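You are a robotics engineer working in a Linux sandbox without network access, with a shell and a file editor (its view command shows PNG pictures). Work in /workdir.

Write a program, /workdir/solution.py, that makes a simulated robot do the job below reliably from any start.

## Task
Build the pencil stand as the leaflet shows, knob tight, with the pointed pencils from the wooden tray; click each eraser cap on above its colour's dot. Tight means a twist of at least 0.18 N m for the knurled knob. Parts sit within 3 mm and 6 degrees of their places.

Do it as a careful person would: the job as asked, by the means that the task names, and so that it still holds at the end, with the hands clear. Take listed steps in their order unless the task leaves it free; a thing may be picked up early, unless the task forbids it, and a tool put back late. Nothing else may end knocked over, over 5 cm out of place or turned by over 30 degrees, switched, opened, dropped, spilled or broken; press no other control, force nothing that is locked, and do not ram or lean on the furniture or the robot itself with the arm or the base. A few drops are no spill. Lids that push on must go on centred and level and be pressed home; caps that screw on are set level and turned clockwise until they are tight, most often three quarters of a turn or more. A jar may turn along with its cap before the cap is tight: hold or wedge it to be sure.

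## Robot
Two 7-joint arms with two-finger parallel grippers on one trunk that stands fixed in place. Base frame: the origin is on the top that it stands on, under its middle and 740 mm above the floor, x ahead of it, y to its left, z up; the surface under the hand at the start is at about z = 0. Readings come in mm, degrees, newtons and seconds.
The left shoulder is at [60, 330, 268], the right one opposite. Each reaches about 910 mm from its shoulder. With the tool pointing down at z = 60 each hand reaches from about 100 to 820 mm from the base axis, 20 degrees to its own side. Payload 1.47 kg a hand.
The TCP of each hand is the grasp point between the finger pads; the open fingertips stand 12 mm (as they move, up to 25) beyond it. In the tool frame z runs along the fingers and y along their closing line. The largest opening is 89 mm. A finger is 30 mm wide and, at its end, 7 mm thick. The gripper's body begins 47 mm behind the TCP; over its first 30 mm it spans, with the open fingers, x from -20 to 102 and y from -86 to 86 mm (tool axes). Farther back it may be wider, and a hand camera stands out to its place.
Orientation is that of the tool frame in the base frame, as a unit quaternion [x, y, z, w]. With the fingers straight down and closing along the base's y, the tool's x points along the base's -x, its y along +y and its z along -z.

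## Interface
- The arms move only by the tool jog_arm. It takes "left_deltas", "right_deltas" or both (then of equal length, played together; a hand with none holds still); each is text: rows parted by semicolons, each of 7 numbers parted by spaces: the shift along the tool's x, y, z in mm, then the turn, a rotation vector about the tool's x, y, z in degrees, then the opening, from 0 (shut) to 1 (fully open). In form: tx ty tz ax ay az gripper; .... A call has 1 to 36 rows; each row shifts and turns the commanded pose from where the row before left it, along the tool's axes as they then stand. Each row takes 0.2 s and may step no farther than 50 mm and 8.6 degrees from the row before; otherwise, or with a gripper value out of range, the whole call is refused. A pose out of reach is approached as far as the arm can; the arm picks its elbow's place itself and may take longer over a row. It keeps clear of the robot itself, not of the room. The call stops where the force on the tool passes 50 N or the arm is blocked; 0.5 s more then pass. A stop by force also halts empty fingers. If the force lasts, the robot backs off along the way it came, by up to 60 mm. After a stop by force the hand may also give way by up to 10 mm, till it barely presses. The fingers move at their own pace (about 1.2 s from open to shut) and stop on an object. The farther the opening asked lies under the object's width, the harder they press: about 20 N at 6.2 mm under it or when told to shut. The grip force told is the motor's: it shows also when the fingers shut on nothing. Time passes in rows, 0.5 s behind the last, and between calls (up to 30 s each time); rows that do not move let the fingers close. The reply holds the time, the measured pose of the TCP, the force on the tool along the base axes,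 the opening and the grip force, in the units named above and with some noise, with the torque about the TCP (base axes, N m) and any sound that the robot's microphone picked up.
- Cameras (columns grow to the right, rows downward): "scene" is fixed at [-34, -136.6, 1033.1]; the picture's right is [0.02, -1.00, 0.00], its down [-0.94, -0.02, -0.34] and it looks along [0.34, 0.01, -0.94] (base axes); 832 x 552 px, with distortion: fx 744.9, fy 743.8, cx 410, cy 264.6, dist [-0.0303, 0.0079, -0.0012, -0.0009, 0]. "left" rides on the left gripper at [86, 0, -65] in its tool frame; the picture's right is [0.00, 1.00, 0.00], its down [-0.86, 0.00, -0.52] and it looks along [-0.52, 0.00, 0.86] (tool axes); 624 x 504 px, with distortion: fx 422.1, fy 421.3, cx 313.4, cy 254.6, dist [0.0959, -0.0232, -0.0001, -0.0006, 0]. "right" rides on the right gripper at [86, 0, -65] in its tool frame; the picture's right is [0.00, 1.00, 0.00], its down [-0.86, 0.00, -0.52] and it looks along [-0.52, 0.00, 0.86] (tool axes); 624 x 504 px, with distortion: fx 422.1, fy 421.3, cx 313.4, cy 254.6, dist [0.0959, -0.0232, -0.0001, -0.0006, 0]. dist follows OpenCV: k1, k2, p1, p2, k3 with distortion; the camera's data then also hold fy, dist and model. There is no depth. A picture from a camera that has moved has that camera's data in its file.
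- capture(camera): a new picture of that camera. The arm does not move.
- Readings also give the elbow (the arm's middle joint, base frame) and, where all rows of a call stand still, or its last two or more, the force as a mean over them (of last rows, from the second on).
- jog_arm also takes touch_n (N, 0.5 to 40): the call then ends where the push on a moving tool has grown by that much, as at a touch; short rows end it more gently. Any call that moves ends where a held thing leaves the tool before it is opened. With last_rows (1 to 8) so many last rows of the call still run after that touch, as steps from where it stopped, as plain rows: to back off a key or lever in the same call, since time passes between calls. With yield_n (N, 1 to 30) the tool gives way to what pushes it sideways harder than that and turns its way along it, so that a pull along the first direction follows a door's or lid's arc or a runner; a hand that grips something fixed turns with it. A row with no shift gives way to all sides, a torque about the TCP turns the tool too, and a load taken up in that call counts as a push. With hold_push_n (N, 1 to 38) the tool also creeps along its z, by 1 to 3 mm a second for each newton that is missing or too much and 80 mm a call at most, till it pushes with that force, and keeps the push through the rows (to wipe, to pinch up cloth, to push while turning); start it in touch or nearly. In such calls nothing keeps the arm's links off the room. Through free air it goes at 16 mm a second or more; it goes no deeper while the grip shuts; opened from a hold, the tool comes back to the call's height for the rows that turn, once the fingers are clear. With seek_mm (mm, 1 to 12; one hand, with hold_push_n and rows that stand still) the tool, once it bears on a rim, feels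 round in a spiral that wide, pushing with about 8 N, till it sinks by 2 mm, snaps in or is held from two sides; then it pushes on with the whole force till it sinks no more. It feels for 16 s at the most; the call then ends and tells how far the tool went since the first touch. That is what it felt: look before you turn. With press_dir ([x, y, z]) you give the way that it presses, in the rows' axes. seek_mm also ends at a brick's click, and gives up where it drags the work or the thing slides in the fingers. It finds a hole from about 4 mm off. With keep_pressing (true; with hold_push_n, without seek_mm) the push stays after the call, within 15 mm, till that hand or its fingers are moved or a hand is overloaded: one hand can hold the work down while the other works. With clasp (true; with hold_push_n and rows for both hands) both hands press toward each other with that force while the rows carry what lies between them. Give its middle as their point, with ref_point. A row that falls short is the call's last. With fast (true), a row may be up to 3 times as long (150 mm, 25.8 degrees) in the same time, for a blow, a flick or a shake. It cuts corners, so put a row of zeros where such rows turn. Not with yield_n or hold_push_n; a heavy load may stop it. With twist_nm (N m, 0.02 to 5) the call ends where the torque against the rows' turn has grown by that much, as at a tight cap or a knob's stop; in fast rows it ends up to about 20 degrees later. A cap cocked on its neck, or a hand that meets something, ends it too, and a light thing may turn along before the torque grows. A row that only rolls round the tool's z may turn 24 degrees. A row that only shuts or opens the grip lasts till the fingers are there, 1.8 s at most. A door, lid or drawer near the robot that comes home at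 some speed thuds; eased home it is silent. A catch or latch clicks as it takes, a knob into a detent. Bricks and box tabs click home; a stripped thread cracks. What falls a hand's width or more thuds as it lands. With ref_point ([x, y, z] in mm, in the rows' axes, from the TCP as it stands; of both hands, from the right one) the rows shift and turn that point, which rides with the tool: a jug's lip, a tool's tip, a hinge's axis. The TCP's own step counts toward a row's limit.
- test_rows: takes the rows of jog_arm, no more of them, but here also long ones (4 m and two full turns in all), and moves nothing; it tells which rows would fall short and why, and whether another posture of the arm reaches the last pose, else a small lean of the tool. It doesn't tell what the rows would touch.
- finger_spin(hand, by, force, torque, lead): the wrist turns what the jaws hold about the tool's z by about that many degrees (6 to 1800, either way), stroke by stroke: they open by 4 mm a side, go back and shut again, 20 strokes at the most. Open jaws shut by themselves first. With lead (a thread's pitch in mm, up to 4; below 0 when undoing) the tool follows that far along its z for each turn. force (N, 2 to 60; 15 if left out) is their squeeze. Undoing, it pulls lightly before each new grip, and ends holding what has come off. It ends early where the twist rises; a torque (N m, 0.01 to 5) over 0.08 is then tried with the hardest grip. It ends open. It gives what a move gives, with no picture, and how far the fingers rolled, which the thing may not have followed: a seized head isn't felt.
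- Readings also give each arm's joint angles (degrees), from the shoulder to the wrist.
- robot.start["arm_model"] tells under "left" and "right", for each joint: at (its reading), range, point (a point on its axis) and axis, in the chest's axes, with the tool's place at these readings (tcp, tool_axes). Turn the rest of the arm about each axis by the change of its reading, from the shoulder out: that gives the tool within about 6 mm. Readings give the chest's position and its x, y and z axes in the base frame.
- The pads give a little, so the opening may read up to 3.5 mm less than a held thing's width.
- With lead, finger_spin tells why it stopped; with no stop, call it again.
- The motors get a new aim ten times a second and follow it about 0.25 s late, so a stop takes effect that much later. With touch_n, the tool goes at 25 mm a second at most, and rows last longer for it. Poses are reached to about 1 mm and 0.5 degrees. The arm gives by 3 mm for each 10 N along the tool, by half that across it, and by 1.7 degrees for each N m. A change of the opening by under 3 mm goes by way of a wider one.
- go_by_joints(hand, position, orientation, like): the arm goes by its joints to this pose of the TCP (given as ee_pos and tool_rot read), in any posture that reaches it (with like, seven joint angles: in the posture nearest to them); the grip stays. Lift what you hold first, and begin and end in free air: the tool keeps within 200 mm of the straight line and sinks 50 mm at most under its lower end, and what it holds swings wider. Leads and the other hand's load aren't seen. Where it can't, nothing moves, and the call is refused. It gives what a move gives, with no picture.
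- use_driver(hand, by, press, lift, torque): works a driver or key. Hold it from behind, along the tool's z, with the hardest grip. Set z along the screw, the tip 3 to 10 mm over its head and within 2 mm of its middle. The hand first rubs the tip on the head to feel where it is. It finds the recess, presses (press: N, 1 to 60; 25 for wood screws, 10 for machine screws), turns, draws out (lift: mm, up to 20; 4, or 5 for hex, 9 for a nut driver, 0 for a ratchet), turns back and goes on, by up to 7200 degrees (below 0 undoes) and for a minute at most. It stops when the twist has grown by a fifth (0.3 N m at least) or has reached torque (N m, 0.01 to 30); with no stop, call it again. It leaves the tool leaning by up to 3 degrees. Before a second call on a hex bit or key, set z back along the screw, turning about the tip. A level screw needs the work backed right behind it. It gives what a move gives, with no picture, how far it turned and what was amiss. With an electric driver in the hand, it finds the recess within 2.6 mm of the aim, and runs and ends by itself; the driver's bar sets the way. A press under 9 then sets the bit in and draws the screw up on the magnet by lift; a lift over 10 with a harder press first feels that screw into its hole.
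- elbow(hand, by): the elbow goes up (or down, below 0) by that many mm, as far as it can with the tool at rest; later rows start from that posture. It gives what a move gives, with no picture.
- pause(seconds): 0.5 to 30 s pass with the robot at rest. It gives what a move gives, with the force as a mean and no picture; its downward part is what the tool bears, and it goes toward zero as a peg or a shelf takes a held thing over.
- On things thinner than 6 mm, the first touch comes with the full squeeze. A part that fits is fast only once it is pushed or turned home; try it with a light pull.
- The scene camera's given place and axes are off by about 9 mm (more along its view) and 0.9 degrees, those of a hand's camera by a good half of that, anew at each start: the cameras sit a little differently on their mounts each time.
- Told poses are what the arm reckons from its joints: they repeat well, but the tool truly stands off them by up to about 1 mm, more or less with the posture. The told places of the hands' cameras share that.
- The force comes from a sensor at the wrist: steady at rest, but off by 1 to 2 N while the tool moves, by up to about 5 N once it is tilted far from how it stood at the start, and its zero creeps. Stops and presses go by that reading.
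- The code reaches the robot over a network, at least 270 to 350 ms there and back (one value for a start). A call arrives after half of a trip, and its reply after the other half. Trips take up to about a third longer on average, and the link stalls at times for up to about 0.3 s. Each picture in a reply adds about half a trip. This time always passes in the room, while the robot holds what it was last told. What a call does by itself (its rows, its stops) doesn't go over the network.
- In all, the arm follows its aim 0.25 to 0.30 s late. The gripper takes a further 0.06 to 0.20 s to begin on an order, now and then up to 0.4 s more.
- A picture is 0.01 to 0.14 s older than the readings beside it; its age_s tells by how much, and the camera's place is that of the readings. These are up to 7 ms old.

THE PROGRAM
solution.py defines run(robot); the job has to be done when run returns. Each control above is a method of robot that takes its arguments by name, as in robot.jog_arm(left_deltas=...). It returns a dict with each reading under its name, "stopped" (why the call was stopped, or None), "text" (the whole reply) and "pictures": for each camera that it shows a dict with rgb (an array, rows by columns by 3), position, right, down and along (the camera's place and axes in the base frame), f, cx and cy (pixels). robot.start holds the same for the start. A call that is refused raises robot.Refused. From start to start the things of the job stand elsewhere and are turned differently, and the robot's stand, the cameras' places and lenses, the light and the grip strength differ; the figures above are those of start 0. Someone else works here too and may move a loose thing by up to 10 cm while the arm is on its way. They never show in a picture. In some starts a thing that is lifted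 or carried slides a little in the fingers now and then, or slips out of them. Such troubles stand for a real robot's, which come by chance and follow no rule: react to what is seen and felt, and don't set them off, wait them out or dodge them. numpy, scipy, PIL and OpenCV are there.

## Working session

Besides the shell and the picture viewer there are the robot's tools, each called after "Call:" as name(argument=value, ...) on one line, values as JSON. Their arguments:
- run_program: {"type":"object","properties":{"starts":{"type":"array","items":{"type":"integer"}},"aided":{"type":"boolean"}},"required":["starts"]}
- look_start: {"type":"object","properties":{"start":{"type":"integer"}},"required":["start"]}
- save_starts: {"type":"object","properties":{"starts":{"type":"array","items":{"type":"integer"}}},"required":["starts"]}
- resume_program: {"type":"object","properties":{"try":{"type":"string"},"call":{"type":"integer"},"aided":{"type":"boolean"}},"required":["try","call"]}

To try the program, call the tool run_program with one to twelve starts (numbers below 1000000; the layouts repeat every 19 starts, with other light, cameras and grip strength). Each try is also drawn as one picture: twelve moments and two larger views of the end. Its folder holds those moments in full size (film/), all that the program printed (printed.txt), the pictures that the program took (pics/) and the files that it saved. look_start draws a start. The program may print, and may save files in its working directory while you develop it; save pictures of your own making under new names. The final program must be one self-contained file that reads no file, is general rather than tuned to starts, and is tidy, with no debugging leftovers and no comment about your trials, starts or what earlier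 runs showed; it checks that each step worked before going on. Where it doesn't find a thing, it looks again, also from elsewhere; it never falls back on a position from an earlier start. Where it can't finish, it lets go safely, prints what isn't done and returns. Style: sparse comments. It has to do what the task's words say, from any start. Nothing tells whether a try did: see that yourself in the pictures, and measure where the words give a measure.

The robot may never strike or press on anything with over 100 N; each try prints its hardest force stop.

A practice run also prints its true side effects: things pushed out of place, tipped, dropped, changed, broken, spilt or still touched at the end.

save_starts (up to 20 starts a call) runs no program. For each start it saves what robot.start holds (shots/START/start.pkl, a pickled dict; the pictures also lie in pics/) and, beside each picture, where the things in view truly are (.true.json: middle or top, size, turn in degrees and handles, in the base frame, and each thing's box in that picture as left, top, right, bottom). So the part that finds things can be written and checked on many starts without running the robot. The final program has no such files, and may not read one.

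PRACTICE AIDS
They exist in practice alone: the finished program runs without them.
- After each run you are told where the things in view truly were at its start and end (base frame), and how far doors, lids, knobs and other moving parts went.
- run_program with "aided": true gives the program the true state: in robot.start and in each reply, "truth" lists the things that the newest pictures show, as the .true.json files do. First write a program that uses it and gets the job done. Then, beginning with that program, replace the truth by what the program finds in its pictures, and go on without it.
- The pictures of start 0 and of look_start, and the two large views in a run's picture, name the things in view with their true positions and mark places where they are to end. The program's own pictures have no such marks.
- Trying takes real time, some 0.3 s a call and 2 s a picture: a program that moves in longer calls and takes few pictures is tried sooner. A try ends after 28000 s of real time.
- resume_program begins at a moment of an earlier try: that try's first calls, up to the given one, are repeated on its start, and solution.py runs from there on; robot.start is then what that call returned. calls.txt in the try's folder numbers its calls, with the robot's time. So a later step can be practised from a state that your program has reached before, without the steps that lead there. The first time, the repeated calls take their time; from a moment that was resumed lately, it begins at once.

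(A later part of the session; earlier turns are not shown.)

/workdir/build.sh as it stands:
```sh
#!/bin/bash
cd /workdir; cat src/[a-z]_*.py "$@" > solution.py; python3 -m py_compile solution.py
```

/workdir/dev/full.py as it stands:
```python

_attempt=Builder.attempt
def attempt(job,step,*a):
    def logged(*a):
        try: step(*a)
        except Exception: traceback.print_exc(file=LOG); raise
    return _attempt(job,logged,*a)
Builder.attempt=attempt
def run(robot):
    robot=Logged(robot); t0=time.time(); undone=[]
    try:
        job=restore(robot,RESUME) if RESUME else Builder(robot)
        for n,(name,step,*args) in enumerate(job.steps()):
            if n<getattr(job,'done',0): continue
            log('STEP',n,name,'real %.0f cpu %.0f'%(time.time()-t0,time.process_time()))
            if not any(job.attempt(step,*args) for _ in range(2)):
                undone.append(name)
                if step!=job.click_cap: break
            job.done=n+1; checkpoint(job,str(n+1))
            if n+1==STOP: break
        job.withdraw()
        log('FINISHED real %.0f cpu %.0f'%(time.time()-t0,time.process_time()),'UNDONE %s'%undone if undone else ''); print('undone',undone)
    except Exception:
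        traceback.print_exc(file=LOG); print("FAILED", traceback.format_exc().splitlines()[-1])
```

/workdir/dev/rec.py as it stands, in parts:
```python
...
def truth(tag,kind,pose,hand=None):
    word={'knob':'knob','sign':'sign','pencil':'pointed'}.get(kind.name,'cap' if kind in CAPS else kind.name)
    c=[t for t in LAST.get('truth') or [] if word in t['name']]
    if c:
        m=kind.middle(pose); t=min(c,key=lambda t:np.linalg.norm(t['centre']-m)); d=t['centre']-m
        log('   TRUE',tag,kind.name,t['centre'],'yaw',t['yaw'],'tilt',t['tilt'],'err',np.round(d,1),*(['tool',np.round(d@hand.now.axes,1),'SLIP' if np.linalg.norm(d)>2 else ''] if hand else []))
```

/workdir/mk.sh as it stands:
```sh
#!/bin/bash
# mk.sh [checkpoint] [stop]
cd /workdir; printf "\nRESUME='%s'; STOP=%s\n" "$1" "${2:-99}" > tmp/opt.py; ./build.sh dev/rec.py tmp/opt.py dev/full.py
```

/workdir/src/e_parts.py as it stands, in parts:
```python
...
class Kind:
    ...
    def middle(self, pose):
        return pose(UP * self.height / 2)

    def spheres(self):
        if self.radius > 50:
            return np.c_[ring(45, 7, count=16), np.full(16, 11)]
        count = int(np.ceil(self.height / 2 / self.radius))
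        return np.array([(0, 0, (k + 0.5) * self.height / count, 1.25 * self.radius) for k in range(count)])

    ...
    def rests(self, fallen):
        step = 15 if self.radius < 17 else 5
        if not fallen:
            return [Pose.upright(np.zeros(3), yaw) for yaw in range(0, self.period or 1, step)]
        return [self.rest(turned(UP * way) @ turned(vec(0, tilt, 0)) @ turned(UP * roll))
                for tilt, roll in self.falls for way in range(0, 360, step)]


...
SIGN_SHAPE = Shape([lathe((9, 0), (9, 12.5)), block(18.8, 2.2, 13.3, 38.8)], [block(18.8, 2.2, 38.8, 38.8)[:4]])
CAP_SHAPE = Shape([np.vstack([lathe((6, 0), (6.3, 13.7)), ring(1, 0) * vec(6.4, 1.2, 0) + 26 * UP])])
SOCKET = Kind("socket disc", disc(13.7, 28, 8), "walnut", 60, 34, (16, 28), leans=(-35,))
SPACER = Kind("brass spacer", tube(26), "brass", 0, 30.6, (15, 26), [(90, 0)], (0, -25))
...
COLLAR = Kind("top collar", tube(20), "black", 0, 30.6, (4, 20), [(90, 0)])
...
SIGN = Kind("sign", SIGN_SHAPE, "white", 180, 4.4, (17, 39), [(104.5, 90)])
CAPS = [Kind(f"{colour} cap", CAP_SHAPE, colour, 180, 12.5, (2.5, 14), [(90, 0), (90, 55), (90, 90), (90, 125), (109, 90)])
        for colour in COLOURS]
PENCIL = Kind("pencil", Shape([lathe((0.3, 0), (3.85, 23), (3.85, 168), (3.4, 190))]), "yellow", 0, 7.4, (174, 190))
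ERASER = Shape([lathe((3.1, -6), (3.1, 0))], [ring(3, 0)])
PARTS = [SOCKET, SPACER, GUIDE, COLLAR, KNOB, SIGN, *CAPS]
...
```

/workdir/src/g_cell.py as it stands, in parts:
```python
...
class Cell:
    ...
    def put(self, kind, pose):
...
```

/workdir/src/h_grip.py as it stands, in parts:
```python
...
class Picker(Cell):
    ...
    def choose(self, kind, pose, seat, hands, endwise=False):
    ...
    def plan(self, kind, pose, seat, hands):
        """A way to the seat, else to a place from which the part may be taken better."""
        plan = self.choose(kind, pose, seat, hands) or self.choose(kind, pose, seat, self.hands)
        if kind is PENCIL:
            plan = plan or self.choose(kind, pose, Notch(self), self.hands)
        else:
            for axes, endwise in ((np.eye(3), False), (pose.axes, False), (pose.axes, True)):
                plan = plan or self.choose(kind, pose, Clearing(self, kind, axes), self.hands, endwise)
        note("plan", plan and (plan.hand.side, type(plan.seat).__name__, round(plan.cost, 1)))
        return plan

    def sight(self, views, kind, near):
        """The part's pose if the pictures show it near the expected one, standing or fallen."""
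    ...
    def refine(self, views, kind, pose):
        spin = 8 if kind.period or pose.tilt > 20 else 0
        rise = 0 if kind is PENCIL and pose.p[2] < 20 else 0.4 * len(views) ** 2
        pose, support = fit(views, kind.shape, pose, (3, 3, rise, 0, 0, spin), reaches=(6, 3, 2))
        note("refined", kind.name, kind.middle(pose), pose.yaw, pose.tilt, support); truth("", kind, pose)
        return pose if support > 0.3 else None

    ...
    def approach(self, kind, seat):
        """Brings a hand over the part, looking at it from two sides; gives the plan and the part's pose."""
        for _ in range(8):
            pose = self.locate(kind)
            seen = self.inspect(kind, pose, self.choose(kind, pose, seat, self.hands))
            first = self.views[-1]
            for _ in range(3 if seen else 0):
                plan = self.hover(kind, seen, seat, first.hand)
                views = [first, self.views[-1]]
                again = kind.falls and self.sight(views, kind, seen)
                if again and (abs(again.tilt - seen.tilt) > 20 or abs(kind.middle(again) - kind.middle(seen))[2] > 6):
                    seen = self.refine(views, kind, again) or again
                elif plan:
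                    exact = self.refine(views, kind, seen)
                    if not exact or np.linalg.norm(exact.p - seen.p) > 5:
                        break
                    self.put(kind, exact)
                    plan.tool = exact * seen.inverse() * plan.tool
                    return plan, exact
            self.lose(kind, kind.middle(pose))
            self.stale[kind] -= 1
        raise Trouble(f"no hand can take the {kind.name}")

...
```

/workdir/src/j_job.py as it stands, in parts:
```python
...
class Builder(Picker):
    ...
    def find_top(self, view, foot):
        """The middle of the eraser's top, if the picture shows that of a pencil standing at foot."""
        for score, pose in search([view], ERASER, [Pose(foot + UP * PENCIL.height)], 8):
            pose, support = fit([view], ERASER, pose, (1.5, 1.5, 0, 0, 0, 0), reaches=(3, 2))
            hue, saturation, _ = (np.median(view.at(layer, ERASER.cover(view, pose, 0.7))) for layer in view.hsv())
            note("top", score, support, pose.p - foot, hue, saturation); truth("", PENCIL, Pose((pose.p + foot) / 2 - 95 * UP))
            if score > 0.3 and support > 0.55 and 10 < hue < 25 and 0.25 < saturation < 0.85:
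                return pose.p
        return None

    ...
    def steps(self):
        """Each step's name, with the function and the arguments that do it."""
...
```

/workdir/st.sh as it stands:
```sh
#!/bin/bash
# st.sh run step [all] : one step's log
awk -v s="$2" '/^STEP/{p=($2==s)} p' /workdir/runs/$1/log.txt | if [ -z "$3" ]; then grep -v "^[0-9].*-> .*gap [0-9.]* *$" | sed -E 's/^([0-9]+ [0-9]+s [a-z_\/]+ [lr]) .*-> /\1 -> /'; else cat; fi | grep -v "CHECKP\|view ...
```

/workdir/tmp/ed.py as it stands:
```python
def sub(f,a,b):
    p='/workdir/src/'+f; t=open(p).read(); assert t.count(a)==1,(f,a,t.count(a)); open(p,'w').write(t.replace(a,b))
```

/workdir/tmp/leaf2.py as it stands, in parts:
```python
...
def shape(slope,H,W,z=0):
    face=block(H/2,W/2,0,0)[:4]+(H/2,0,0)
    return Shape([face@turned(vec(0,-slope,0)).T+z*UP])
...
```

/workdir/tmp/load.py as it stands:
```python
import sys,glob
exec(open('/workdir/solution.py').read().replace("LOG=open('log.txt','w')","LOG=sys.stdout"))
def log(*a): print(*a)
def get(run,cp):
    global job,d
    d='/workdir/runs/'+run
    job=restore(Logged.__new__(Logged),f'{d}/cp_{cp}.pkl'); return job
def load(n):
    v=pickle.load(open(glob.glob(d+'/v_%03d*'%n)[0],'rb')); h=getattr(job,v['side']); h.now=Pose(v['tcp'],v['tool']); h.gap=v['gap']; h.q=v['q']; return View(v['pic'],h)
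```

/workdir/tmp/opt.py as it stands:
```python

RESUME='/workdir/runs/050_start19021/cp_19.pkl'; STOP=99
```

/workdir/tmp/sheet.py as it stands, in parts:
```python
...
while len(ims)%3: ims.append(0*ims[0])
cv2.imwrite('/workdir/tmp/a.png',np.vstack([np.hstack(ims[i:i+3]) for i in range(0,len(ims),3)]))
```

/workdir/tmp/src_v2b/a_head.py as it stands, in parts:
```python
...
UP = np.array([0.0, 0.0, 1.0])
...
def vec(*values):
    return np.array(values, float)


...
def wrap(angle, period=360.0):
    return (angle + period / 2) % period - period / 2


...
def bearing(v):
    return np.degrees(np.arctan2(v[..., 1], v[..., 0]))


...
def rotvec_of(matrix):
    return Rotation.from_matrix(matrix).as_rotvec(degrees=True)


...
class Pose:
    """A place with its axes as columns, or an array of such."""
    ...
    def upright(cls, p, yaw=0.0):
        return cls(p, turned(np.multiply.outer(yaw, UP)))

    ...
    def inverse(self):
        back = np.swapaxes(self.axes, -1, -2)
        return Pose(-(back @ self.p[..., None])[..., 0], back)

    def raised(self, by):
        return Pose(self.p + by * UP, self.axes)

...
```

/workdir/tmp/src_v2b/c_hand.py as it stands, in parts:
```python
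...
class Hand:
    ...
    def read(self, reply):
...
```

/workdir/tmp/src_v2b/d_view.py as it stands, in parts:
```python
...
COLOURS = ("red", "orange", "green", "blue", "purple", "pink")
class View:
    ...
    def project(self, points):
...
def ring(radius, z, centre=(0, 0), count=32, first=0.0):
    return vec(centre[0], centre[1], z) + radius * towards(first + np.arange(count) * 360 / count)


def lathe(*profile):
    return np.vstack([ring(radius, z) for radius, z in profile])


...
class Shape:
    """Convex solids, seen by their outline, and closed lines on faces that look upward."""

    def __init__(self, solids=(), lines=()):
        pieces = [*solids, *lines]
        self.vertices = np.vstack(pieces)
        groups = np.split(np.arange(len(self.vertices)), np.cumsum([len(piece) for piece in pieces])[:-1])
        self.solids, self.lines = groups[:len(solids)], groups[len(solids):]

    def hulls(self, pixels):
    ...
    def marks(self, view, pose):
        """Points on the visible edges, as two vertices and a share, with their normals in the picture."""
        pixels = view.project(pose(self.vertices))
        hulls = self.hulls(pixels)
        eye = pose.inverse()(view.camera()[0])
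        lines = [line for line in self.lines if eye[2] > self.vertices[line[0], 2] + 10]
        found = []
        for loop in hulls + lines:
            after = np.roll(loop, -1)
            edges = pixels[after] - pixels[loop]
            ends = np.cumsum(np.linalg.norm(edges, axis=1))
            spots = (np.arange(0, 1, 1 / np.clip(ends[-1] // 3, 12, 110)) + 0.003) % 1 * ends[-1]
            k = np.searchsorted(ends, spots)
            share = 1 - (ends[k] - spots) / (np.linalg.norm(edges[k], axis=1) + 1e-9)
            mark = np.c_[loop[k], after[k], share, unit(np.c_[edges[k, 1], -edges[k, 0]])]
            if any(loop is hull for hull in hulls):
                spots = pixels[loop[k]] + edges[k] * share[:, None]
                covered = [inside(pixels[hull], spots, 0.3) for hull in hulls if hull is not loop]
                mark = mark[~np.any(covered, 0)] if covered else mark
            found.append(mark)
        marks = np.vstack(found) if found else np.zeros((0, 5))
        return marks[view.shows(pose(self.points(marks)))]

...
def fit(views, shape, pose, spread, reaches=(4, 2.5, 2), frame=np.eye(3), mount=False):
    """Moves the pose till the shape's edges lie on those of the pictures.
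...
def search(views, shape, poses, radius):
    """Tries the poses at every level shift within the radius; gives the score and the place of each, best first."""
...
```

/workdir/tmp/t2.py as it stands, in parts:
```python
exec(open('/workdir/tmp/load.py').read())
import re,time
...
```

```bash
cd /workdir; ./st.sh 052_start19021 19 | grep -v TRUE | head -30; awk '/^STEP 19 /,/^STEP 20 /' runs/051_start19029/log.txt | grep -v TRUE | tail -48 | cut -c1-260
```

```text
STEP 19 pink cap real 0 cpu 1
 # top 0.66 0.92 [1.81 2.89 190. ] 19.46 0.41
 # sight pink cap 1 0.74 (([438.04, 420.37, 10. ]), 0.0)
 # refined pink cap [438.13 420.76 22.76] 87.83 0.0 0.76
 # plan ('left', 'Seat', 10.6)
 # sight pink cap 2 0.69 (([436.23, 420.47, 10. ]), 0.0)
 # refined pink cap [436. 420.87 22.7 ] 95.45 0.0 0.86
 # gripped 12.5 12.5 [-0.7 0.43 -0.05]
 # in hand [-0.29 -0.21 0.08] shift 0.19 support 1.0 12.5
 # in hand [0.11 -0.22 -0.39] shift 0.22 support 1.0 12.5
 # top 0.71 0.74 [1.84 3.19 190. ] 19.48 0.43
637 1270s lower/slide l -> [283.8, 85.9, 224.0] F [0.6, -0.2, 0.3] Tz 0.0 gap 12.5 stopped in row 11 (left hand): TOUCH | heard: snap
 # lowered [0. 0. 0.] [0.41 -0.92 1. ] False True
 # check pink cap [0.73 -0.91 1.21] -4.04 support 0.95 colour 1.0
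FINISHED real 37 cpu 6 
  # refined pink cap [369.11  81.07   5.99] 16.87 109.0 0.68
  # plan ('right', 'Seat', 47.0)
682 1382s hover/set_fingers r {2x[0 0 0 0 0 0 0.31]} -> [383.7, 97.5, 92.2] F [0.4, 0.2, -0.3] Tz -0.03 gap 28.1 
683 1384s go/swing r [375.6, 83.4, 112.3] [54, 25, -2, 102, 3, 64, 6] -> [376.2, 83.7, 112.3] F [0.2, 0.5, -0.3] Tz -0.01 gap 28.1 
684 1386s go/swing r [365.2, 94.0, 84.2] [54, 21, 0, 115, 0, 44, -53] -> [365.3, 93.9, 84.4] F [0.1, 0.2, -0.3] Tz -0.03 gap 28.1 
   view 9 hover call 686
  # sight pink cap 2 0.58 (array([365.16,  93.  ,  10.42]), 109.0)
  # refined pink cap [368.71  81.49   5.8 ] 21.43 109.0 0.67
687 1390s grip/slide r {2x[0.24 -0.67 21.09 0 -0 -2.28 0.31]} -> [364.0, 94.4, 42.4] F [0.5, 0.4, 0.2] Tz -0.01 gap 28.1 
688 1392s grip/slide r {6x[0 0 2.67 0 0 0 0.31], touch_n: 5} -> [363.8, 93.7, 25.9] F [0.4, 0.3, 0.0] Tz -0.02 gap 28.1 
689 1393s grip/set_fingers r {2x[0 0 0 0 0 0 0]} -> [363.7, 93.6, 25.8] F [0.3, 0.3, -0.3] Tz -0.02 gap 12.4 
  # gripped 12.4 12.8 [-0.08 -0.45 -0.17]
690 1395s take/slide r {3x[-0 -0 -19.33 -0 0 0 0]} -> [363.8, 94.1, 83.9] F [0.5, 0.3, -0.5] Tz -0.03 gap 12.4 
   view 10 take call 692
  # in hand [ 1.35  0.04 -2.53] shift 0.71 support 0.96 12.4
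693 1400s go/swing r [408.7, -199.1, 292.3] [8, -5, 2, 112, 17, 94, -34] -> [408.7, -199.3, 292.3] F [0.0, 0.1, 0.1] Tz -0.01 gap 12.4 
694 1402s go/swing r [261.2, -224.7, 258.2] [-42, -28, 1, 166, 56, 110, 24] -> [261.3, -225.2, 258.3] F [-0.2, -0.6, -0.2] Tz -0.02 gap 12.4 
REFUSED go_by_joints right {'position': [277.8, -130.9, 227.6], 'like': [-18.4, 2.6, 0.0, 175.2, 87.3, 109.1, 2.3]} it found no way there; nothing moved
695 1404s swing/slide r {2x[-1.06 -4.42 18.17 1.47 -6.11 0.21 0]} -> [271.9, -188.5, 257.4] F [-0.3, -0.4, -0.1] Tz -0.02 gap 12.4 
696 1405s swing/slide r {2x[6.42 -0.91 15.15 2.51 -4.12 1.25 0]} -> [277.6, -157.8, 248.6] F [0.2, -0.7, -0.3] Tz 0.07 gap 12.4 
697 1406s swing/slide r {2x[13.31 3.37 10.08 3.22 -1.85 1.91 0]} -> [276.9, -131.0, 227.4] F [0.1, -1.2, 0.1] Tz 0.07 gap 12.4 
   view 11 mount call 699
  # in hand [-2.3   0.24  1.12] shift 0.51 support 0.87 12.4
700 1410s go/swing r [280.4, -137.6, 252.3] [-27, -9, 7, 174, 85, 110, 9] -> [280.4, -137.5, 252.5] F [0.0, -0.4, -0.1] Tz 0.03 gap 12.4 
701 1412s go/swing r [206.1, -128.6, 295.5] [-5, -30, 5, 151, 52, 109, 63] -> [206.1, -129.1, 295.4] F [-0.2, -0.2, -0.2] Tz -0.02 gap 12.4 
702 1414s go/swing r [278.7, -113.9, 271.2] [42, -34, 0, 140, 4, 74, 86] -> [278.5, -113.7, 271.7] F [0.0, 0.2, -0.5] Tz -0.03 gap 12.4 
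   view 12 look_at call 704
  # top 0.71 0.86 [  2.06  -0.06 190.  ] 18.85 0.42
705 1417s go/swing r [268.5, -165.6, 260.5] [24, -24, 1, 135, 14, 91, 70] -> [268.5, -166.1, 260.4] F [0.0, 0.6, -0.5] Tz 0.03 gap 12.4 
706 1419s go/swing r [152.6, -170.2, 255.5] [-10, 2, 6, 153, 41, 120, 28] -> [152.3, -169.7, 255.5] F [-0.1, -0.1, 0.4] Tz -0.01 gap 12.4 
707 1421s go/swing r [277.8, -130.9, 227.6] [-26, 2, 8, 175, 87, 109, 3] -> [256.5, -121.9, 238.2] F [0.2, -0.6, -0.1] Tz 0.06 gap 12.4 stopped (right hand): the arm was blocked (arm near the robot's body) | stops so far: 1
708 1422s go/swing r [277.3, -136.9, 255.9] [-21, -6, 1, 174, 84, 111, 14] -> [277.3, -136.7, 256.1] F [0.1, -0.4, -0.3] Tz 0.03 gap 12.4  | stops so far: 1
709 1424s go/swing r [277.8, -130.9, 227.6] [-26, 2, 8, 175, 87, 109, 3] -> [278.2, -130.6, 227.5] F [0.3, -0.6, 0.1] Tz 0.08 gap 12.4  | stops so far: 1
   view 13 insert call 711
  # in hand [-1.88  0.1   0.67] shift 0.53 support 0.83 12.4
712 1426s lower/slide r {1x[20.96 -2 -6.72 0 0 0 0]} -> [279.9, -130.7, 205.8] F [0.1, -0.4, -0.2] Tz 0.04 gap 12.4  | stops so far: 1
713 1428s lower/slide r {1x[-0.09 -0.02 -0.27 0 0 0 0]} -> [279.3, -131.6, 205.9] F [0.0, -0.5, -0.2] Tz 0.03 gap 12.4  | stops so far: 1
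714 1430s lower/slide r {11x[1.77 -0 -0.61 0 0 0 0], touch_n: 6} -> [280.1, -131.1, 190.9] F [0.2, -0.2, 0.9] Tz 0.07 gap 12.4 stopped in row 10 (right hand): TOUCH | heard: snap | stops so far: 1
  # lowered [0. 0. 0.] [ 0.29 -0.16  1.03] False True
715 1432s release/set_fingers r {2x[0 0 0 0 0 0 0.23]} -> [279.9, -130.9, 190.8] F [0.3, -0.4, -0.2] Tz 0.06 gap 20.4  | stops so far: 1
716 1433s release/slide r {2x[-21.23 0.1 7.46 0 0 0 0.23]} -> [279.1, -130.4, 230.1] F [0.0, -0.6, -0.2] Tz 0.04 gap 20.4  | right hand out of reach, approached as far as the arm can: row 2 (row 2: the arm would meet the robot's body; short by 6.0 mm and 0.0 d
   view 14 confirm call 718
  # check pink cap [ 2.11  2.28 -0.25] 5.68 support 0.71 colour 1.0
CHECKPOINT 20 718
719 1436s go/swing r [294.7, -148.9, 255.1] [-30, -6, 7, 175, 87, 111, 12] -> [294.8, -149.0, 255.1] F [0.2, -0.5, -0.4] Tz 0.06 gap 20.4  | stops so far: 1
720 1438s go/swing r [321.1, -440.9, 246.4] [-64, -10, 2, 139, 43, 101, 6] -> [320.8, -441.0, 246.7] F [-0.1, -0.5, -0.5] Tz 0.02 gap 20.4  | stops so far: 1
721 1440s go/swing r [-9.5, -724.1, 400.0] [-100, -14, 0, 103, 0, 91, 0] -> [-10.1, -724.1, 400.5] F [0.0, 0.5, -0.2] Tz -0.03 gap 20.4  | stops so far: 1
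FINISHED real 110 cpu 15 
```

```bash
cd /workdir; ls runs/051_start19029 | grep "^v_" | tr '\n' ' '; diff -r src tmp/src_v2b | head -20
```

```text
v_001_confirm.pkl v_002_look_at.pkl v_003_hover.pkl v_004_take.pkl v_005_look_at.pkl v_006_hover.pkl v_007_survey.pkl v_008_look_at.pkl v_009_hover.pkl v_010_take.pkl v_011_mount.pkl v_012_look_at.pkl v_013_insert.pkl v_014_confirm.pkl diff -r src/e_parts.py tmp/src_v2b/e_parts.py
99,101c99,101
< def match(views, kind, p, radius, fallen):
<     """The score and the pose of the part near p and on its level, standing or fallen."""
<     poses = [Pose(p) * rest for rest in kind.rests(fallen)]
---
> def match(views, kind, p, radius, levels, fallen):
>     """The score and the pose of the part near p, standing or fallen on one of the levels."""
>     poses = [Pose(at_height(p, z)) * rest for z in levels for rest in kind.rests(fallen)]
108,120c108
< def propped(views, kind, flat):
<     """The pose of a disc that rests on something, if the pictures show it so near the flat pose."""
<     slopes = [turned(tilt * towards(way)) @ flat.axes for tilt in (0.1, 6, 12, 18) for way in range(0, 360, 30)]
<     for _, near in search(views, kind.shape, [Pose(flat.p) * kind.rest(axes) for axes in slopes], 20)[:1]:
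<         pose, support = fit(views, kind.shape, near, (6, 6, 5, 5, 5, 8), reaches=(14, 10, 6, 3, 2))
<         note("propped", kind.middle(pose), pose.tilt, support)
<         if support > 0.65 and pose.tilt < 20 and pose.p[2] > 2.5:
<             return pose
<     return None
< 
```

```bash
cd /workdir; cat > tmp/crop.py <<'EOF'
exec(open('/workdir/tmp/load.py').read())
get('051_start19029',20)
k=CAPS[5]; ims=[]
for n,p in ((2,(507,155,6)),(3,(507,155,6)),(4,None),(5,(369,80,6)),(6,(369,80,6)),(8,(369,80,6)),(9,(369,80,6)),(10,None)):
    v=load(n); c=v.project(vec(*p)) if p else vec(320,400)
    im=cv2.getRectSubPix(v.rgb,(150,150),tuple(c)); im=np.clip(im*1.5,0,255).astype(np.uint8)
    im=cv2.resize(im,None,fx=3,fy=3,interpolation=cv2.INTER_CUBIC)[...,::-1].copy(); cv2.putText(im,str(n),(5,20),0,0.6,(0,255,255),2); ims.append(im)
    t=pickle.load(open(glob.glob(d+'/v_%03d*'%n)[0],'rb'))['truth']
    print(n,[x for x in t if 'cap' in x['name'] and x['centre'][2]<150])
cv2.imwrite('/workdir/tmp/a.png',np.vstack([np.hstack(ims[:4]),np.hstack(ims[4:])]))
EOF
python3 tmp/crop.py; grep -h "# spot .*cap.*\(109\|90.0\|89.99\)" runs/0[45]*_start*/log.txt -l 2>/dev/null | head -0; for r in runs/0[2-5]*_start*; do [ -f $r/log.txt ] && awk -v r=$r '/^STEP 1 /{exit} /# spot/ && !/, 0.0\)$/ && !/e-0/{print r,$0}' $r/log.txt; done | cut -c1-140
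```

```text
2 []
3 []
4 []
5 []
6 []
8 []
9 []
10 []
runs/020_start11   # spot knob 59 0.69 (array([550.02, 530.72,  11.92]), 144.50000000000003)
runs/021_start29   # spot pink cap 4 0.48 (array([509.35, 154.86,   6.3 ]), 89.99999999999999)
runs/023_start22   # spot purple cap 0 0.0 None
runs/023_start22   # spot purple cap 2 0.08 (array([555.52,  46.54,   6.3 ]), 89.99999999999999)
runs/023_start22   # spot purple cap 1 0.47 (array([-34.08, 207.62,   6.3 ]), 89.99999999999999)
runs/023_start22   # spot purple cap 1 0.08 (array([213.83, 197.7 ,   6.3 ]), 89.99999999999999)
runs/023_start22   # spot purple cap 3 0.4 (array([-34.14, 207.01,   6.3 ]), 89.99999999999999)
runs/023_start22   # spot purple cap 0 0.0 None
runs/023_start22   # spot purple cap 0 0.0 None
runs/023_start22   # spot purple cap 0 0.0 None
runs/023_start22   # spot purple cap 0 0.0 None
runs/023_start22   # spot purple cap 1 0.11 (array([208.26, 185.07,  20.5 ]), 89.99999999999999)
runs/023_start22   # spot purple cap 3 0.4 (array([-34.14, 207.01,   6.3 ]), 89.99999999999999)
runs/023_start22   # spot purple cap 0 0.0 None
runs/023_start22   # spot purple cap 0 0.0 None
runs/023_start22   # spot purple cap 0 0.0 None
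runs/023_start22   # spot purple cap 0 0.0 None
runs/023_start22   # spot purple cap 0 0.0 None
runs/023_start22   # spot purple cap 0 0.0 None
runs/023_start22   # spot purple cap 0 0.0 None
runs/023_start22   # spot purple cap 2 0.49 (array([-33.47, 207.48,   6.3 ]), 89.99999999999999)
runs/026_start29   # spot pink cap 2 0.59 (array([510.09, 154.92,   6.18]), 109.0)
runs/029_start106   # spot top collar 61 0.64 (array([591.73, 445.81,  15.3 ]), 89.99999999999999)
runs/029_start106   # spot knob 54 0.76 (array([550.43, 528.71,  11.92]), 144.50000000000003)
runs/029_start30   # spot top collar 82 0.57 (array([590.87, 445.03,  15.3 ]), 89.99999999999999)
runs/029_start30   # spot knob 63 0.73 (array([547.9 , 533.12,  11.92]), 144.50000000000003)
runs/040_start106   # spot knob 52 0.76 (array([548.19, 532.38,  11.92]), 144.50000000000003)
runs/040_start143   # spot pink cap 4 0.63 (array([510.52, 154.69,   6.18]), 109.0)
runs/050_start19029   # spot pink cap 2 0.63 (array([508.89, 154.13,   6.18]), 109.0)
runs/051_start19029   # spot pink cap 1 0.0 None
runs/051_start19029   # spot pink cap 3 0.78 (array([367.05,  80.59,   6.3 ]), 89.99999999999999)
```

View /workdir/tmp/a.png

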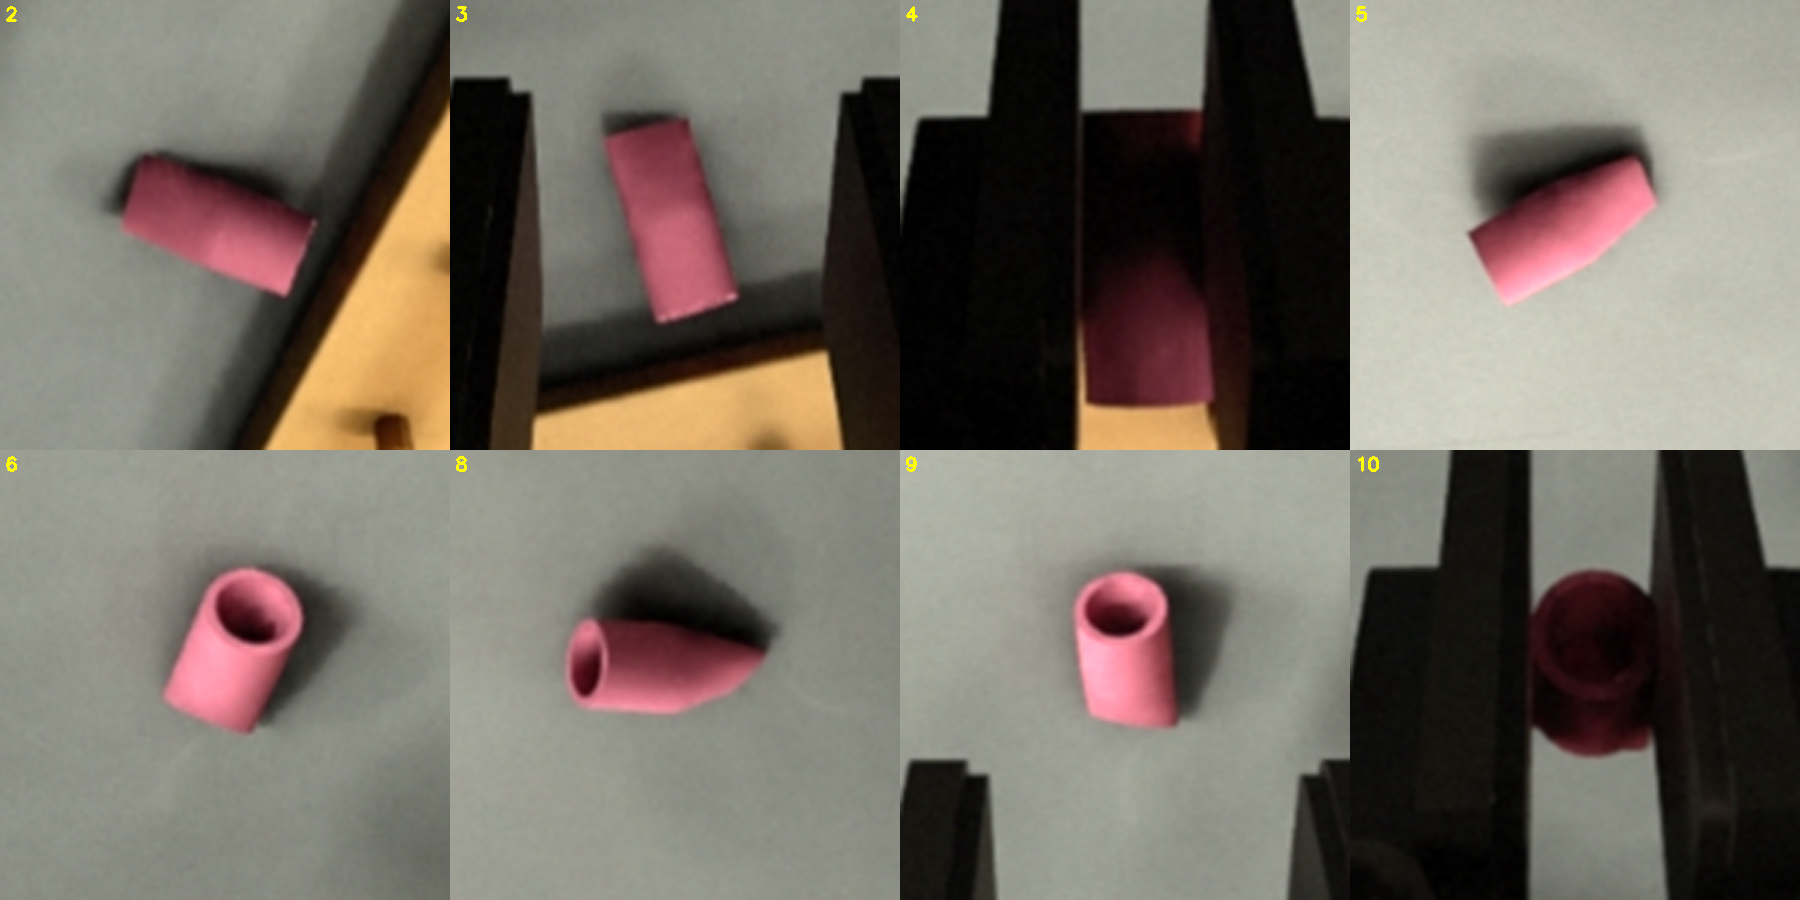

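```bash
cd /workdir; export OMP_NUM_THREADS=1 OPENBLAS_NUM_THREADS=1; cat > tmp/t1.py <<'EOF'
exec(open('/workdir/tmp/load.py').read())
import time
def note(*a): pass
get('051_start19029',20)
k=CAPS[5]
V={n:load(n) for n in (2,3,5,6,8,9)}
def show(p): 
    z=p.axes[:,2]; return '%s tilt %.0f way %.0f roll %.0f low %.1f'%(k.middle(p),p.tilt,bearing(z),wrap(np.degrees(np.arctan2(p.axes[2,1],-p.axes[2,0])),180),p(k.shape.vertices)[:,2].min())
for ns in [(2,),(3,),(2,3),(5,),(6,),(8,),(9,),(5,6),(8,9),(5,8),(6,9),(5,6,8,9)]:
    vs=[V[n] for n in ns]; p=vec(507,155,0) if ns[0]<4 else vec(369,80,0)
    t=time.time(); found=search(vs,k.shape,[Pose(p)*r for r in k.rests(True)],14); t1=time.time()
    print(ns,'%.1fs'%(t1-t))
    for s,pose in found[:3]:
        mid=Pose(k.middle(pose))
        a,sup=fit(vs,k.shape,pose,(3,3,0.4*len(vs)**2,0,0,8),reaches=(6,3,2))
        b,sup2=fit(vs,k.shape,pose,(3,3,3,12,12,12),reaches=(8,5,3,2))
        print('   %.2f'%s,show(pose),'%.2f'%sup,'|',show(b),'%.2f'%sup2)
EOF
python3 tmp/t1.py
```

```text
(2,) 0.4s
   0.71 [507.93 155.06   6.18] tilt 109 way 0 roll -90 low 0.0 0.88 | [508.31 155.48   5.94] tilt 105 way 1 roll -86 low -0.3 0.90
   0.69 [507.06 155.06   6.3 ] tilt 90 way 165 roll 55 low 0.0 0.82 | [507.86 155.02   6.53] tilt 84 way 172 roll 53 low -0.7 0.88
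   0.65 [508.81 155.06   6.3 ] tilt 90 way -15 roll -55 low -0.0 0.68 | [509.38 153.69   7.17] tilt 85 way -21 roll -39 low -0.0 0.68
(3,) 0.4s
   0.74 [507.77 154.9    6.3 ] tilt 90 way 180 roll 55 low 0.0 0.79 | [508.31 155.17   7.69] tilt 79 way -178 roll 53 low -0.7 0.85
   0.73 [508.64 154.9    6.3 ] tilt 90 way 0 roll -55 low -0.0 0.69 | [508.67 155.07   7.32] tilt 99 way 3 roll -73 low 1.0 0.83
   0.72 [508.64 154.9    6.3 ] tilt 90 way 0 roll 55 low 0.0 0.66 | [508.48 155.32   6.3 ] tilt 96 way 2 roll 89 low -0.0 0.87
(2, 3) 0.7s
   0.68 [507.77 154.9    6.18] tilt 109 way 0 roll -90 low 0.0 0.78 | [508.29 155.06   6.48] tilt 107 way 4 roll -86 low 0.3 0.82
   0.58 [507.77 155.77   6.3 ] tilt 90 way 180 roll 55 low 0.0 0.50 | [508.   155.03   6.43] tilt 75 way -178 roll 58 low -2.8 0.83
   0.56 [507.77 154.9    6.3 ] tilt 90 way 180 roll -90 low 0.0 0.39 | [507.96 154.97   6.41] tilt 72 way -177 roll 70 low -3.3 0.77
(5,) 0.4s
   0.62 [369.53  81.44   6.18] tilt 109 way -60 roll -90 low 0.0 0.74 | [369.48  81.19   6.62] tilt 110 way -69 roll -74 low 0.3 0.96
   0.61 [368.62  80.53   6.3 ] tilt 90 way -60 roll -55 low -0.0 0.81 | [369.25  81.14   6.32] tilt 109 way -68 roll -74 low 0.1 0.96
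   0.60 [367.71  81.44   6.18] tilt 109 way -75 roll -90 low 0.0 0.79 | [369.6   81.2    6.75] tilt 110 way -69 roll -74 low 0.4 0.96
(6,) 0.5s
   0.69 [367.85  81.12   6.18] tilt 109 way -75 roll -90 low 0.0 0.86 | [368.85  81.08   5.19] tilt 108 way -68 roll -76 low -1.0 0.94
   0.62 [369.36  81.87   6.18] tilt 109 way -60 roll -90 low 0.0 0.86 | [368.84  81.09   5.21] tilt 108 way -68 roll -75 low -1.0 0.94
   0.62 [368.61  79.61   6.3 ] tilt 90 way -75 roll 55 low 0.0 0.69 | [368.52  80.56   6.48] tilt 98 way -72 roll 55 low 0.1 0.73
(8,) 0.4s
   0.68 [369.26  82.04   6.3 ] tilt 90 way -45 roll -55 low -0.0 0.76 | [370.85  84.3    9.3 ] tilt 93 way -50 roll -62 low 3.0 0.84
   0.66 [369.26  81.15   6.18] tilt 109 way -75 roll -90 low 0.0 0.70 | [369.51  81.41   6.4 ] tilt 113 way -74 roll -79 low -0.2 0.87
   0.60 [370.15  82.04   6.18] tilt 109 way -60 roll -90 low 0.0 0.65 | [369.18  81.07   5.88] tilt 113 way -73 roll -79 low -0.7 0.88
(9,) 0.4s
   0.71 [368.27  81.76   6.18] tilt 109 way -75 roll -90 low 0.0 0.81 | [368.63  81.78   6.34] tilt 109 way -68 roll -75 low 0.2 0.96
   0.57 [369.93  81.76   6.18] tilt 109 way -60 roll -90 low 0.0 0.81 | [368.65  81.71   6.23] tilt 109 way -68 roll -75 low 0.1 0.96
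   0.54 [369.93  80.93   6.4 ] tilt 90 way -60 roll 0 low 0.0 0.67 | [369.09  81.22   7.88] tilt 93 way -66 roll -17 low 1.1 0.67
(5, 6) 0.9s
   0.64 [367.85  81.12   6.18] tilt 109 way -75 roll -90 low 0.0 0.75 | [368.61  81.26   5.65] tilt 109 way -68 roll -75 low -0.5 0.94
   0.59 [369.36  81.87   6.18] tilt 109 way -60 roll -90 low 0.0 0.75 | [368.62  81.26   5.66] tilt 109 way -68 roll -75 low -0.5 0.94
   0.47 [369.36  80.36   6.4 ] tilt 90 way -60 roll 0 low 0.0 0.39 | [368.65  81.32   5.62] tilt 109 way -68 roll -5 low -4.7 0.69
(8, 9) 0.7s
   0.68 [368.27  81.76   6.18] tilt 109 way -75 roll -90 low 0.0 0.63 | [368.77  81.38   5.72] tilt 109 way -68 roll -76 low -0.5 0.91
   0.58 [369.93  81.76   6.18] tilt 109 way -60 roll -90 low 0.0 0.65 | [368.78  81.37   5.7 ] tilt 109 way -68 roll -76 low -0.5 0.89
   0.45 [368.27  82.59   6.3 ] tilt 90 way -60 roll -55 low -0.0 0.50 | [368.78  81.37   5.71] tilt 109 way -68 roll -75 low -0.5 0.91
(5, 8) 0.6s
   0.61 [368.37  81.15   6.18] tilt 109 way -75 roll -90 low 0.0 0.66 | [369.01  81.33   6.12] tilt 112 way -71 roll -77 low -0.4 0.79
   0.57 [369.26  82.04   6.3 ] tilt 90 way -45 roll -55 low -0.0 0.50 | [368.49  81.13   5.43] tilt 108 way -67 roll -75 low -0.7 0.83
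   0.57 [370.15  81.15   6.18] tilt 109 way -60 roll -90 low 0.0 0.63 | [368.53  81.19   5.52] tilt 109 way -68 roll -75 low -0.7 0.83
(6, 9) 0.9s
   0.69 [367.85  81.87   6.18] tilt 109 way -75 roll -90 low 0.0 0.81 | [368.85  81.08   5.2 ] tilt 108 way -68 roll -75 low -1.0 0.96
   0.59 [369.36  81.87   6.18] tilt 109 way -60 roll -90 low 0.0 0.81 | [368.85  81.08   5.21] tilt 108 way -68 roll -75 low -1.0 0.96
   0.56 [368.61  80.36   6.3 ] tilt 90 way -75 roll 55 low 0.0 0.49 | [368.96  80.81   5.29] tilt 106 way -69 roll 77 low -1.0 0.78
(5, 6, 8, 9) 1.2s
   0.63 [368.61  81.12   6.18] tilt 109 way -75 roll -90 low 0.0 0.63 | [368.69  81.28   5.63] tilt 109 way -68 roll -75 low -0.5 0.87
   0.57 [369.36  81.87   6.18] tilt 109 way -60 roll -90 low 0.0 0.61 | [368.69  81.29   5.64] tilt 109 way -68 roll -75 low -0.5 0.87
   0.45 [370.12  80.36   6.4 ] tilt 90 way -60 roll 0 low 0.0 0.33 | [368.81  81.29   5.64] tilt 108 way -67 roll -5 low -4.5 0.59
```

```bash
cd /workdir; export OMP_NUM_THREADS=1 OPENBLAS_NUM_THREADS=1; cat > tmp/e1.py <<'EOF'
exec(open('/workdir/tmp/ed.py').read())
sub('d_view.py','''"""Convex solids, seen by their outline, and closed lines on faces that look upward."""''','''"""Convex solids, seen by their outline, and closed lines on faces that look upward or, at height 0, downward."""''')
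sub('d_view.py','''        lines = [line for line in self.lines if eye[2] > self.vertices[line[0], 2] + 10]
''','''        lines = [line for line in self.lines for z in self.vertices[line[:1], 2] if (eye[2] - z if z else -eye[2]) > 10]
''')
sub('e_parts.py','''+ 26 * UP])])
''','''+ 26 * UP])], [ring(4.3, 0)])
CAP_FALLS = [(90, roll) for roll in (0, 55, 90, 125)] + [(109, roll) for roll in (75, 90, 105)]
''')
sub('e_parts.py','''(2.5, 14), [(90, 0), (90, 55), (90, 90), (90, 125), (109, 90)])
        for colour in COLOURS]''','''(2.5, 14), CAP_FALLS) for colour in COLOURS]''')
sub('e_parts.py','''ERASER = Shape([lathe((3.1, -6), (3.1, 0))], [ring(3, 0)])''','''ERASER = Shape([lathe((3.1, 184), (3.1, 190))], [ring(3, 190)])''')
sub('j_job.py','''[Pose(foot + UP * PENCIL.height)], 8):''','''[Pose(foot)], 8):''')
sub('j_job.py','''pose.p - foot, hue, saturation); truth("", PENCIL, Pose((pose.p + foot) / 2 - 95 * UP))''','''pose.p - foot, hue, saturation); truth("", PENCIL, Pose((pose.p + foot) / 2))''')
sub('j_job.py','''                return pose.p
        return None''','''                return pose(PENCIL.height * UP)
        return None''')
EOF
grep -n "scale(pose" src/*.py
```

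```text
src/d_view.py:205:        corner, pad = np.floor(pixels.min(0)) - 20, int(round(abs(inset) * view.scale(pose.p)))
src/d_view.py:264:    step = 2.0 / max(view.scale(poses[0].p) for view in views)
```

```bash
cd /workdir; export OMP_NUM_THREADS=1 OPENBLAS_NUM_THREADS=1; cat > tmp/e1.py <<'EOF'
exec(open('/workdir/tmp/ed.py').read())
sub('d_view.py','''"""Convex solids, seen by their outline, and closed lines on faces that look upward."""''','''"""Convex solids, seen by their outline, and closed lines on faces that look upward or, at height 0, downward."""''')
sub('d_view.py','''        lines = [line for line in self.lines if eye[2] > self.vertices[line[0], 2] + 10]
''','''        heights = [self.vertices[line[0], 2] for line in self.lines]
        lines = [line for line, z in zip(self.lines, heights) if (eye[2] - z if z else -eye[2]) > 10]
''')
sub('e_parts.py','''+ 26 * UP])])
''','''+ 26 * UP])], [ring(4.3, 0)])
CAP_FALLS = [(90, roll) for roll in (0, 55, 90, 125)] + [(109, roll) for roll in (75, 90, 105)]
''')
sub('e_parts.py','''(2.5, 14), [(90, 0), (90, 55), (90, 90), (90, 125), (109, 90)])
        for colour in COLOURS]''','''(2.5, 14), CAP_FALLS) for colour in COLOURS]''')
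sub('e_parts.py','''ERASER = Shape([lathe((3.1, -6), (3.1, 0))], [ring(3, 0)])''','''ERASER = Shape([lathe((3.1, 0), (3.1, 6))], [ring(3, 6)])''')
sub('j_job.py','''[Pose(foot + UP * PENCIL.height)], 8):''','''[Pose(foot + UP * (PENCIL.height - 6))], 8):''')
sub('j_job.py','''Pose((pose.p + foot) / 2 - 95 * UP))''','''Pose((pose.p + foot) / 2 - 92 * UP))''')
sub('j_job.py','''                return pose.p
        return None''','''                return pose.raised(6).p
        return None''')
sub('h_grip.py','''        plan = self.choose(kind, pose, seat, hands) or self.choose(kind, pose, seat, self.hands)
''','''        plan = self.choose(kind, pose, seat, hands)
        if not plan or plan.cost > 25:
            plan = self.choose(kind, pose, seat, self.hands)
''')
sub('h_grip.py','''        rise = 0 if kind is PENCIL and pose.p[2] < 20 else 0.4 * len(views) ** 2
        pose, support = fit(views, kind.shape, pose, (3, 3, rise, 0, 0, spin), reaches=(6, 3, 2))
''','''        rise = 0 if kind is PENCIL and pose.p[2] < 20 else 0.4 * len(views) ** 2
        roll = 8 if kind in CAPS and pose.tilt > 20 and len(views) > 1 else 0
        pose, support = fit(views, kind.shape, pose, (3, 3, rise, roll, roll, spin), reaches=(6, 3, 2))
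''')
sub('h_grip.py','''                if again and (abs(again.tilt - seen.tilt) > 20 or abs(kind.middle(again) - kind.middle(seen))[2] > 6):
''','''                if again and not kind.lies_alike(again, seen):
''')
sub('h_grip.py','''                    if not exact or np.linalg.norm(exact.p - seen.p) > 5:
                        break
                    self.put(kind, exact)
                    plan.tool = exact * seen.inverse() * plan.tool
''','''                    if not exact or np.linalg.norm(kind.middle(exact) - kind.middle(seen)) > 5:
                        break
                    self.put(kind, exact)
                    turn = rotvec_of(exact.axes @ seen.axes.T)[2]
                    plan.tool = Pose.upright(kind.middle(exact), turn) * Pose(-kind.middle(seen)) * plan.tool
''')
sub('e_parts.py','''    def spheres(self):
        if self.radius''','''    def lies_alike(self, one, other):
        """Whether the poses are on one level and point the same way; a tube has no way round."""
        along = one.axes[:, 2] @ other.axes[:, 2]
        return abs(self.middle(one) - self.middle(other))[2] < 6 and (abs(along) if self in (SPACER, COLLAR) else along) > 0.96

    def spheres(self):
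        if self.radius''')
EOF
python3 tmp/e1.py; ./mk.sh "" 99; cat > tmp/t1.py <<'EOF'
exec(open('/workdir/tmp/load.py').read())
import time
def note(*a): pass
def truth(*a): pass
k=CAPS[5]
def show(p): 
    z=p.axes[:,2]; return '%s tilt %.0f way %.0f roll %.0f low %.1f'%(k.middle(p),p.tilt,bearing(z),wrap(np.degrees(np.arctan2(p.axes[2,1],-p.axes[2,0])),180),p(k.shape.vertices)[:,2].min())
for run,cp,sets in (('051_start19029',20,[(2,),(3,),(2,3),(5,),(6,),(8,),(9,),(5,6),(8,9)]),('050_start19029',19,[(123,),(124,),(123,124)])):
  get(run,cp)
  for ns in sets:
    vs=[load(n) for n in ns]; p=vec(507,155,0) if ns[0] not in range(4,10) else vec(369,80,0)
    found=search(vs,k.shape,[Pose(p)*r for r in k.rests(True)],14)
    best=found[0]; rival=next(f for f in found if f[1].axes[:,2]@best[1].axes[:,2]<0)
    s=job.sight(vs,k,Pose(p)*k.rests(True)[0]); r=job.refine(vs,k,s)
    print(ns,'%.2f rival %.2f'%(best[0],rival[0]),show(best[1]),'|',show(s),'|',show(r))
EOF
python3 tmp/t1.py
```

```text
(2,) 0.71 rival 0.59 [507.93 155.06   6.18] tilt 109 way 0 roll -90 low 0.0 | [507.93 155.06   6.18] tilt 109 way 0 roll -90 low 0.0 | [508.3  155.3    6.19] tilt 109 way 5 roll -90 low 0.0
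(3,) 0.73 rival 0.70 [508.64 154.9    6.3 ] tilt 90 way 0 roll -55 low -0.0 | [508.64 154.9    6.3 ] tilt 90 way 0 roll -55 low -0.0 | [508.74 154.91   6.12] tilt 90 way 1 roll -55 low -0.2
(2, 3) 0.69 rival 0.52 [507.77 154.9    6.18] tilt 109 way 0 roll -90 low 0.0 | [507.77 154.9    6.18] tilt 109 way 0 roll -90 low 0.0 | [508.29 155.07   6.51] tilt 107 way 4 roll -87 low 0.3
(5,) 0.64 rival 0.56 [368.62  81.44   6.17] tilt 109 way -75 roll -75 low 0.0 | [368.62  81.44   6.17] tilt 109 way -75 roll -75 low 0.0 | [369.16  81.16   6.25] tilt 109 way -68 roll -75 low 0.1
(6,) 0.64 rival 0.53 [367.09  81.12   6.17] tilt 109 way -75 roll -75 low 0.0 | [367.09  81.12   6.17] tilt 109 way -75 roll -75 low 0.0 | [368.37  81.72   6.27] tilt 109 way -68 roll -75 low 0.1
(8,) 0.69 rival 0.44 [368.37  82.04   6.17] tilt 109 way -75 roll -75 low 0.0 | [368.37  82.04   6.17] tilt 109 way -75 roll -75 low 0.0 | [369.2   81.81   6.39] tilt 109 way -68 roll -75 low 0.2
(9,) 0.68 rival 0.48 [367.44  81.76   6.17] tilt 109 way -75 roll -75 low 0.0 | [366.24  87.62  13.  ] tilt 0 way 0 roll 0 low 0.0 | [366.72  86.75  12.78] tilt 0 way 0 roll 0 low -0.2
(5, 6) 0.61 rival 0.42 [367.85  81.87   6.17] tilt 109 way -75 roll -75 low 0.0 | [367.85  81.87   6.17] tilt 109 way -75 roll -75 low 0.0 | [368.61  81.21   5.69] tilt 109 way -68 roll -74 low -0.5
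(8, 9) 0.65 rival 0.41 [368.27  81.76   6.17] tilt 109 way -75 roll -75 low 0.0 | [368.27  81.76   6.17] tilt 109 way -75 roll -75 low 0.0 | [368.76  81.42   5.82] tilt 109 way -68 roll -76 low -0.4
(123,) 0.66 rival 0.56 [508.84 155.08   6.4 ] tilt 90 way -15 roll 0 low 0.0 | [508.84 155.08   6.4 ] tilt 90 way -15 roll 0 low 0.0 | [509.25 154.6    6.56] tilt 90 way -14 roll 0 low 0.2
(124,) 0.74 rival 0.68 [508.67 154.93   6.3 ] tilt 90 way 0 roll 55 low 0.0 | [508.67 154.93   6.3 ] tilt 90 way 0 roll 55 low 0.0 | [508.63 154.93   5.91] tilt 90 way 0 roll 55 low -0.4
(123, 124) 0.67 rival 0.50 [507.8  154.93   6.17] tilt 109 way 0 roll -75 low 0.0 | [507.8  154.93   6.17] tilt 109 way 0 roll -75 low 0.0 | [508.46 155.12   6.46] tilt 107 way 3 roll -84 low 0.3
```

```bash
cd /workdir; python3 - <<'EOF'
p='/workdir/dev/full.py'; t=open(p).read()
if 'h.read(robot.start)' not in t:
    t=t.replace("        for n,(name,step,*args) in enumerate(job.steps()):","        for h in job.hands if RESUME else ():\n            if np.linalg.norm(h.now.p-robot.start[h.side+'_ee_pos'])>5: h.read(robot.start); h.aim=h.now; h.opening=h.gap; h.parked=False\n        for n,(name,step,*args) in enumerate(job.steps()):")
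    open(p,'w').write(t)
EOF
./mk.sh /workdir/runs/050_start19019/cp_1.pkl 99
```

```text
(no output)
```

Call:
resume_program(try="050_start19019", call=96, aided=true)

```text
start 19019: the program ran to its end; ended at 1471 s after 607 calls; force stops 0; side effects: none; picture: runs/053_start19019/film.png
truly, at the start (base frame, mm): socket disc middle [285.0, 70.0, 14.0], turned -90.0 degrees; brass spacer middle [513.0, 287.0, 13.0], turned 114.0 degrees; guide disc middle [285.0, 210.0, 13.0], turned -90.0 degrees; top collar middle [482.0, -28.0, 10.0], turned -11.0 degrees; pointed pencil middle [325.0, -241.0, 35.0], turned 168.0 degrees; pointed pencil middle [320.0, -272.0, 35.0], turned -12.0 degrees; pointed pencil middle [306.0, -335.0, 35.0], turned 168.0 degrees; pointed pencil middle [298.0, -366.0, 35.0], turned 168.0 degrees; pointed pencil middle [286.0, -429.0, 34.0], turned -12.0 degrees; pointed pencil middle [275.0, -459.0, 35.0], turned 168.0 degrees; knurled knob middle [394.0, 180.0, 13.0], turned 48.0 degrees; small sign middle [119.0, 205.0, 20.0], turned -41.0 degrees; eraser cap middle [528.0, 176.0, 13.0], turned 4.0 degrees; eraser cap middle [479.0, 80.0, 23.0], turned 52.0 degrees; eraser cap middle [388.0, 272.0, 13.0], turned 38.0 degrees; eraser cap middle [365.0, 24.0, 13.0], turned 30.0 degrees
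truly, at the end (base frame, mm): socket disc middle [320.0, -95.0, 28.0], turned -90.0 degrees; guide disc middle [320.0, -95.0, 81.0], turned -90.0 degrees; top collar middle [320.0, -94.0, 104.0], turned -54.0 degrees; pointed pencil middle [283.0, -117.0, 113.0], turned -31.0 degrees; pointed pencil middle [318.0, -139.0, 113.0], turned 119.0 degrees; pointed pencil middle [281.0, -72.0, 113.0], turned -60.0 degrees; pointed pencil middle [356.0, -73.0, 113.0], turned 164.0 degrees; pointed pencil middle [319.0, -52.0, 113.0], turned -75.0 degrees; pointed pencil middle [357.0, -116.0, 113.0], turned 151.0 degrees; knurled knob middle [320.0, -95.0, 126.0], turned 7.0 degrees; small sign middle [320.0, -95.0, 150.0], turned -90.0 degrees; eraser cap middle [315.0, -138.0, 210.0], turned -90.0 degrees; eraser cap middle [355.0, -114.0, 210.0], turned 90.0 degrees; eraser cap middle [355.0, -71.0, 210.0], turned -88.0 degrees; eraser cap middle [318.0, -53.0, 210.0], turned 90.0 degrees; eraser cap middle [281.0, -70.0, 210.0], turned -10.0 degrees
undone []
```

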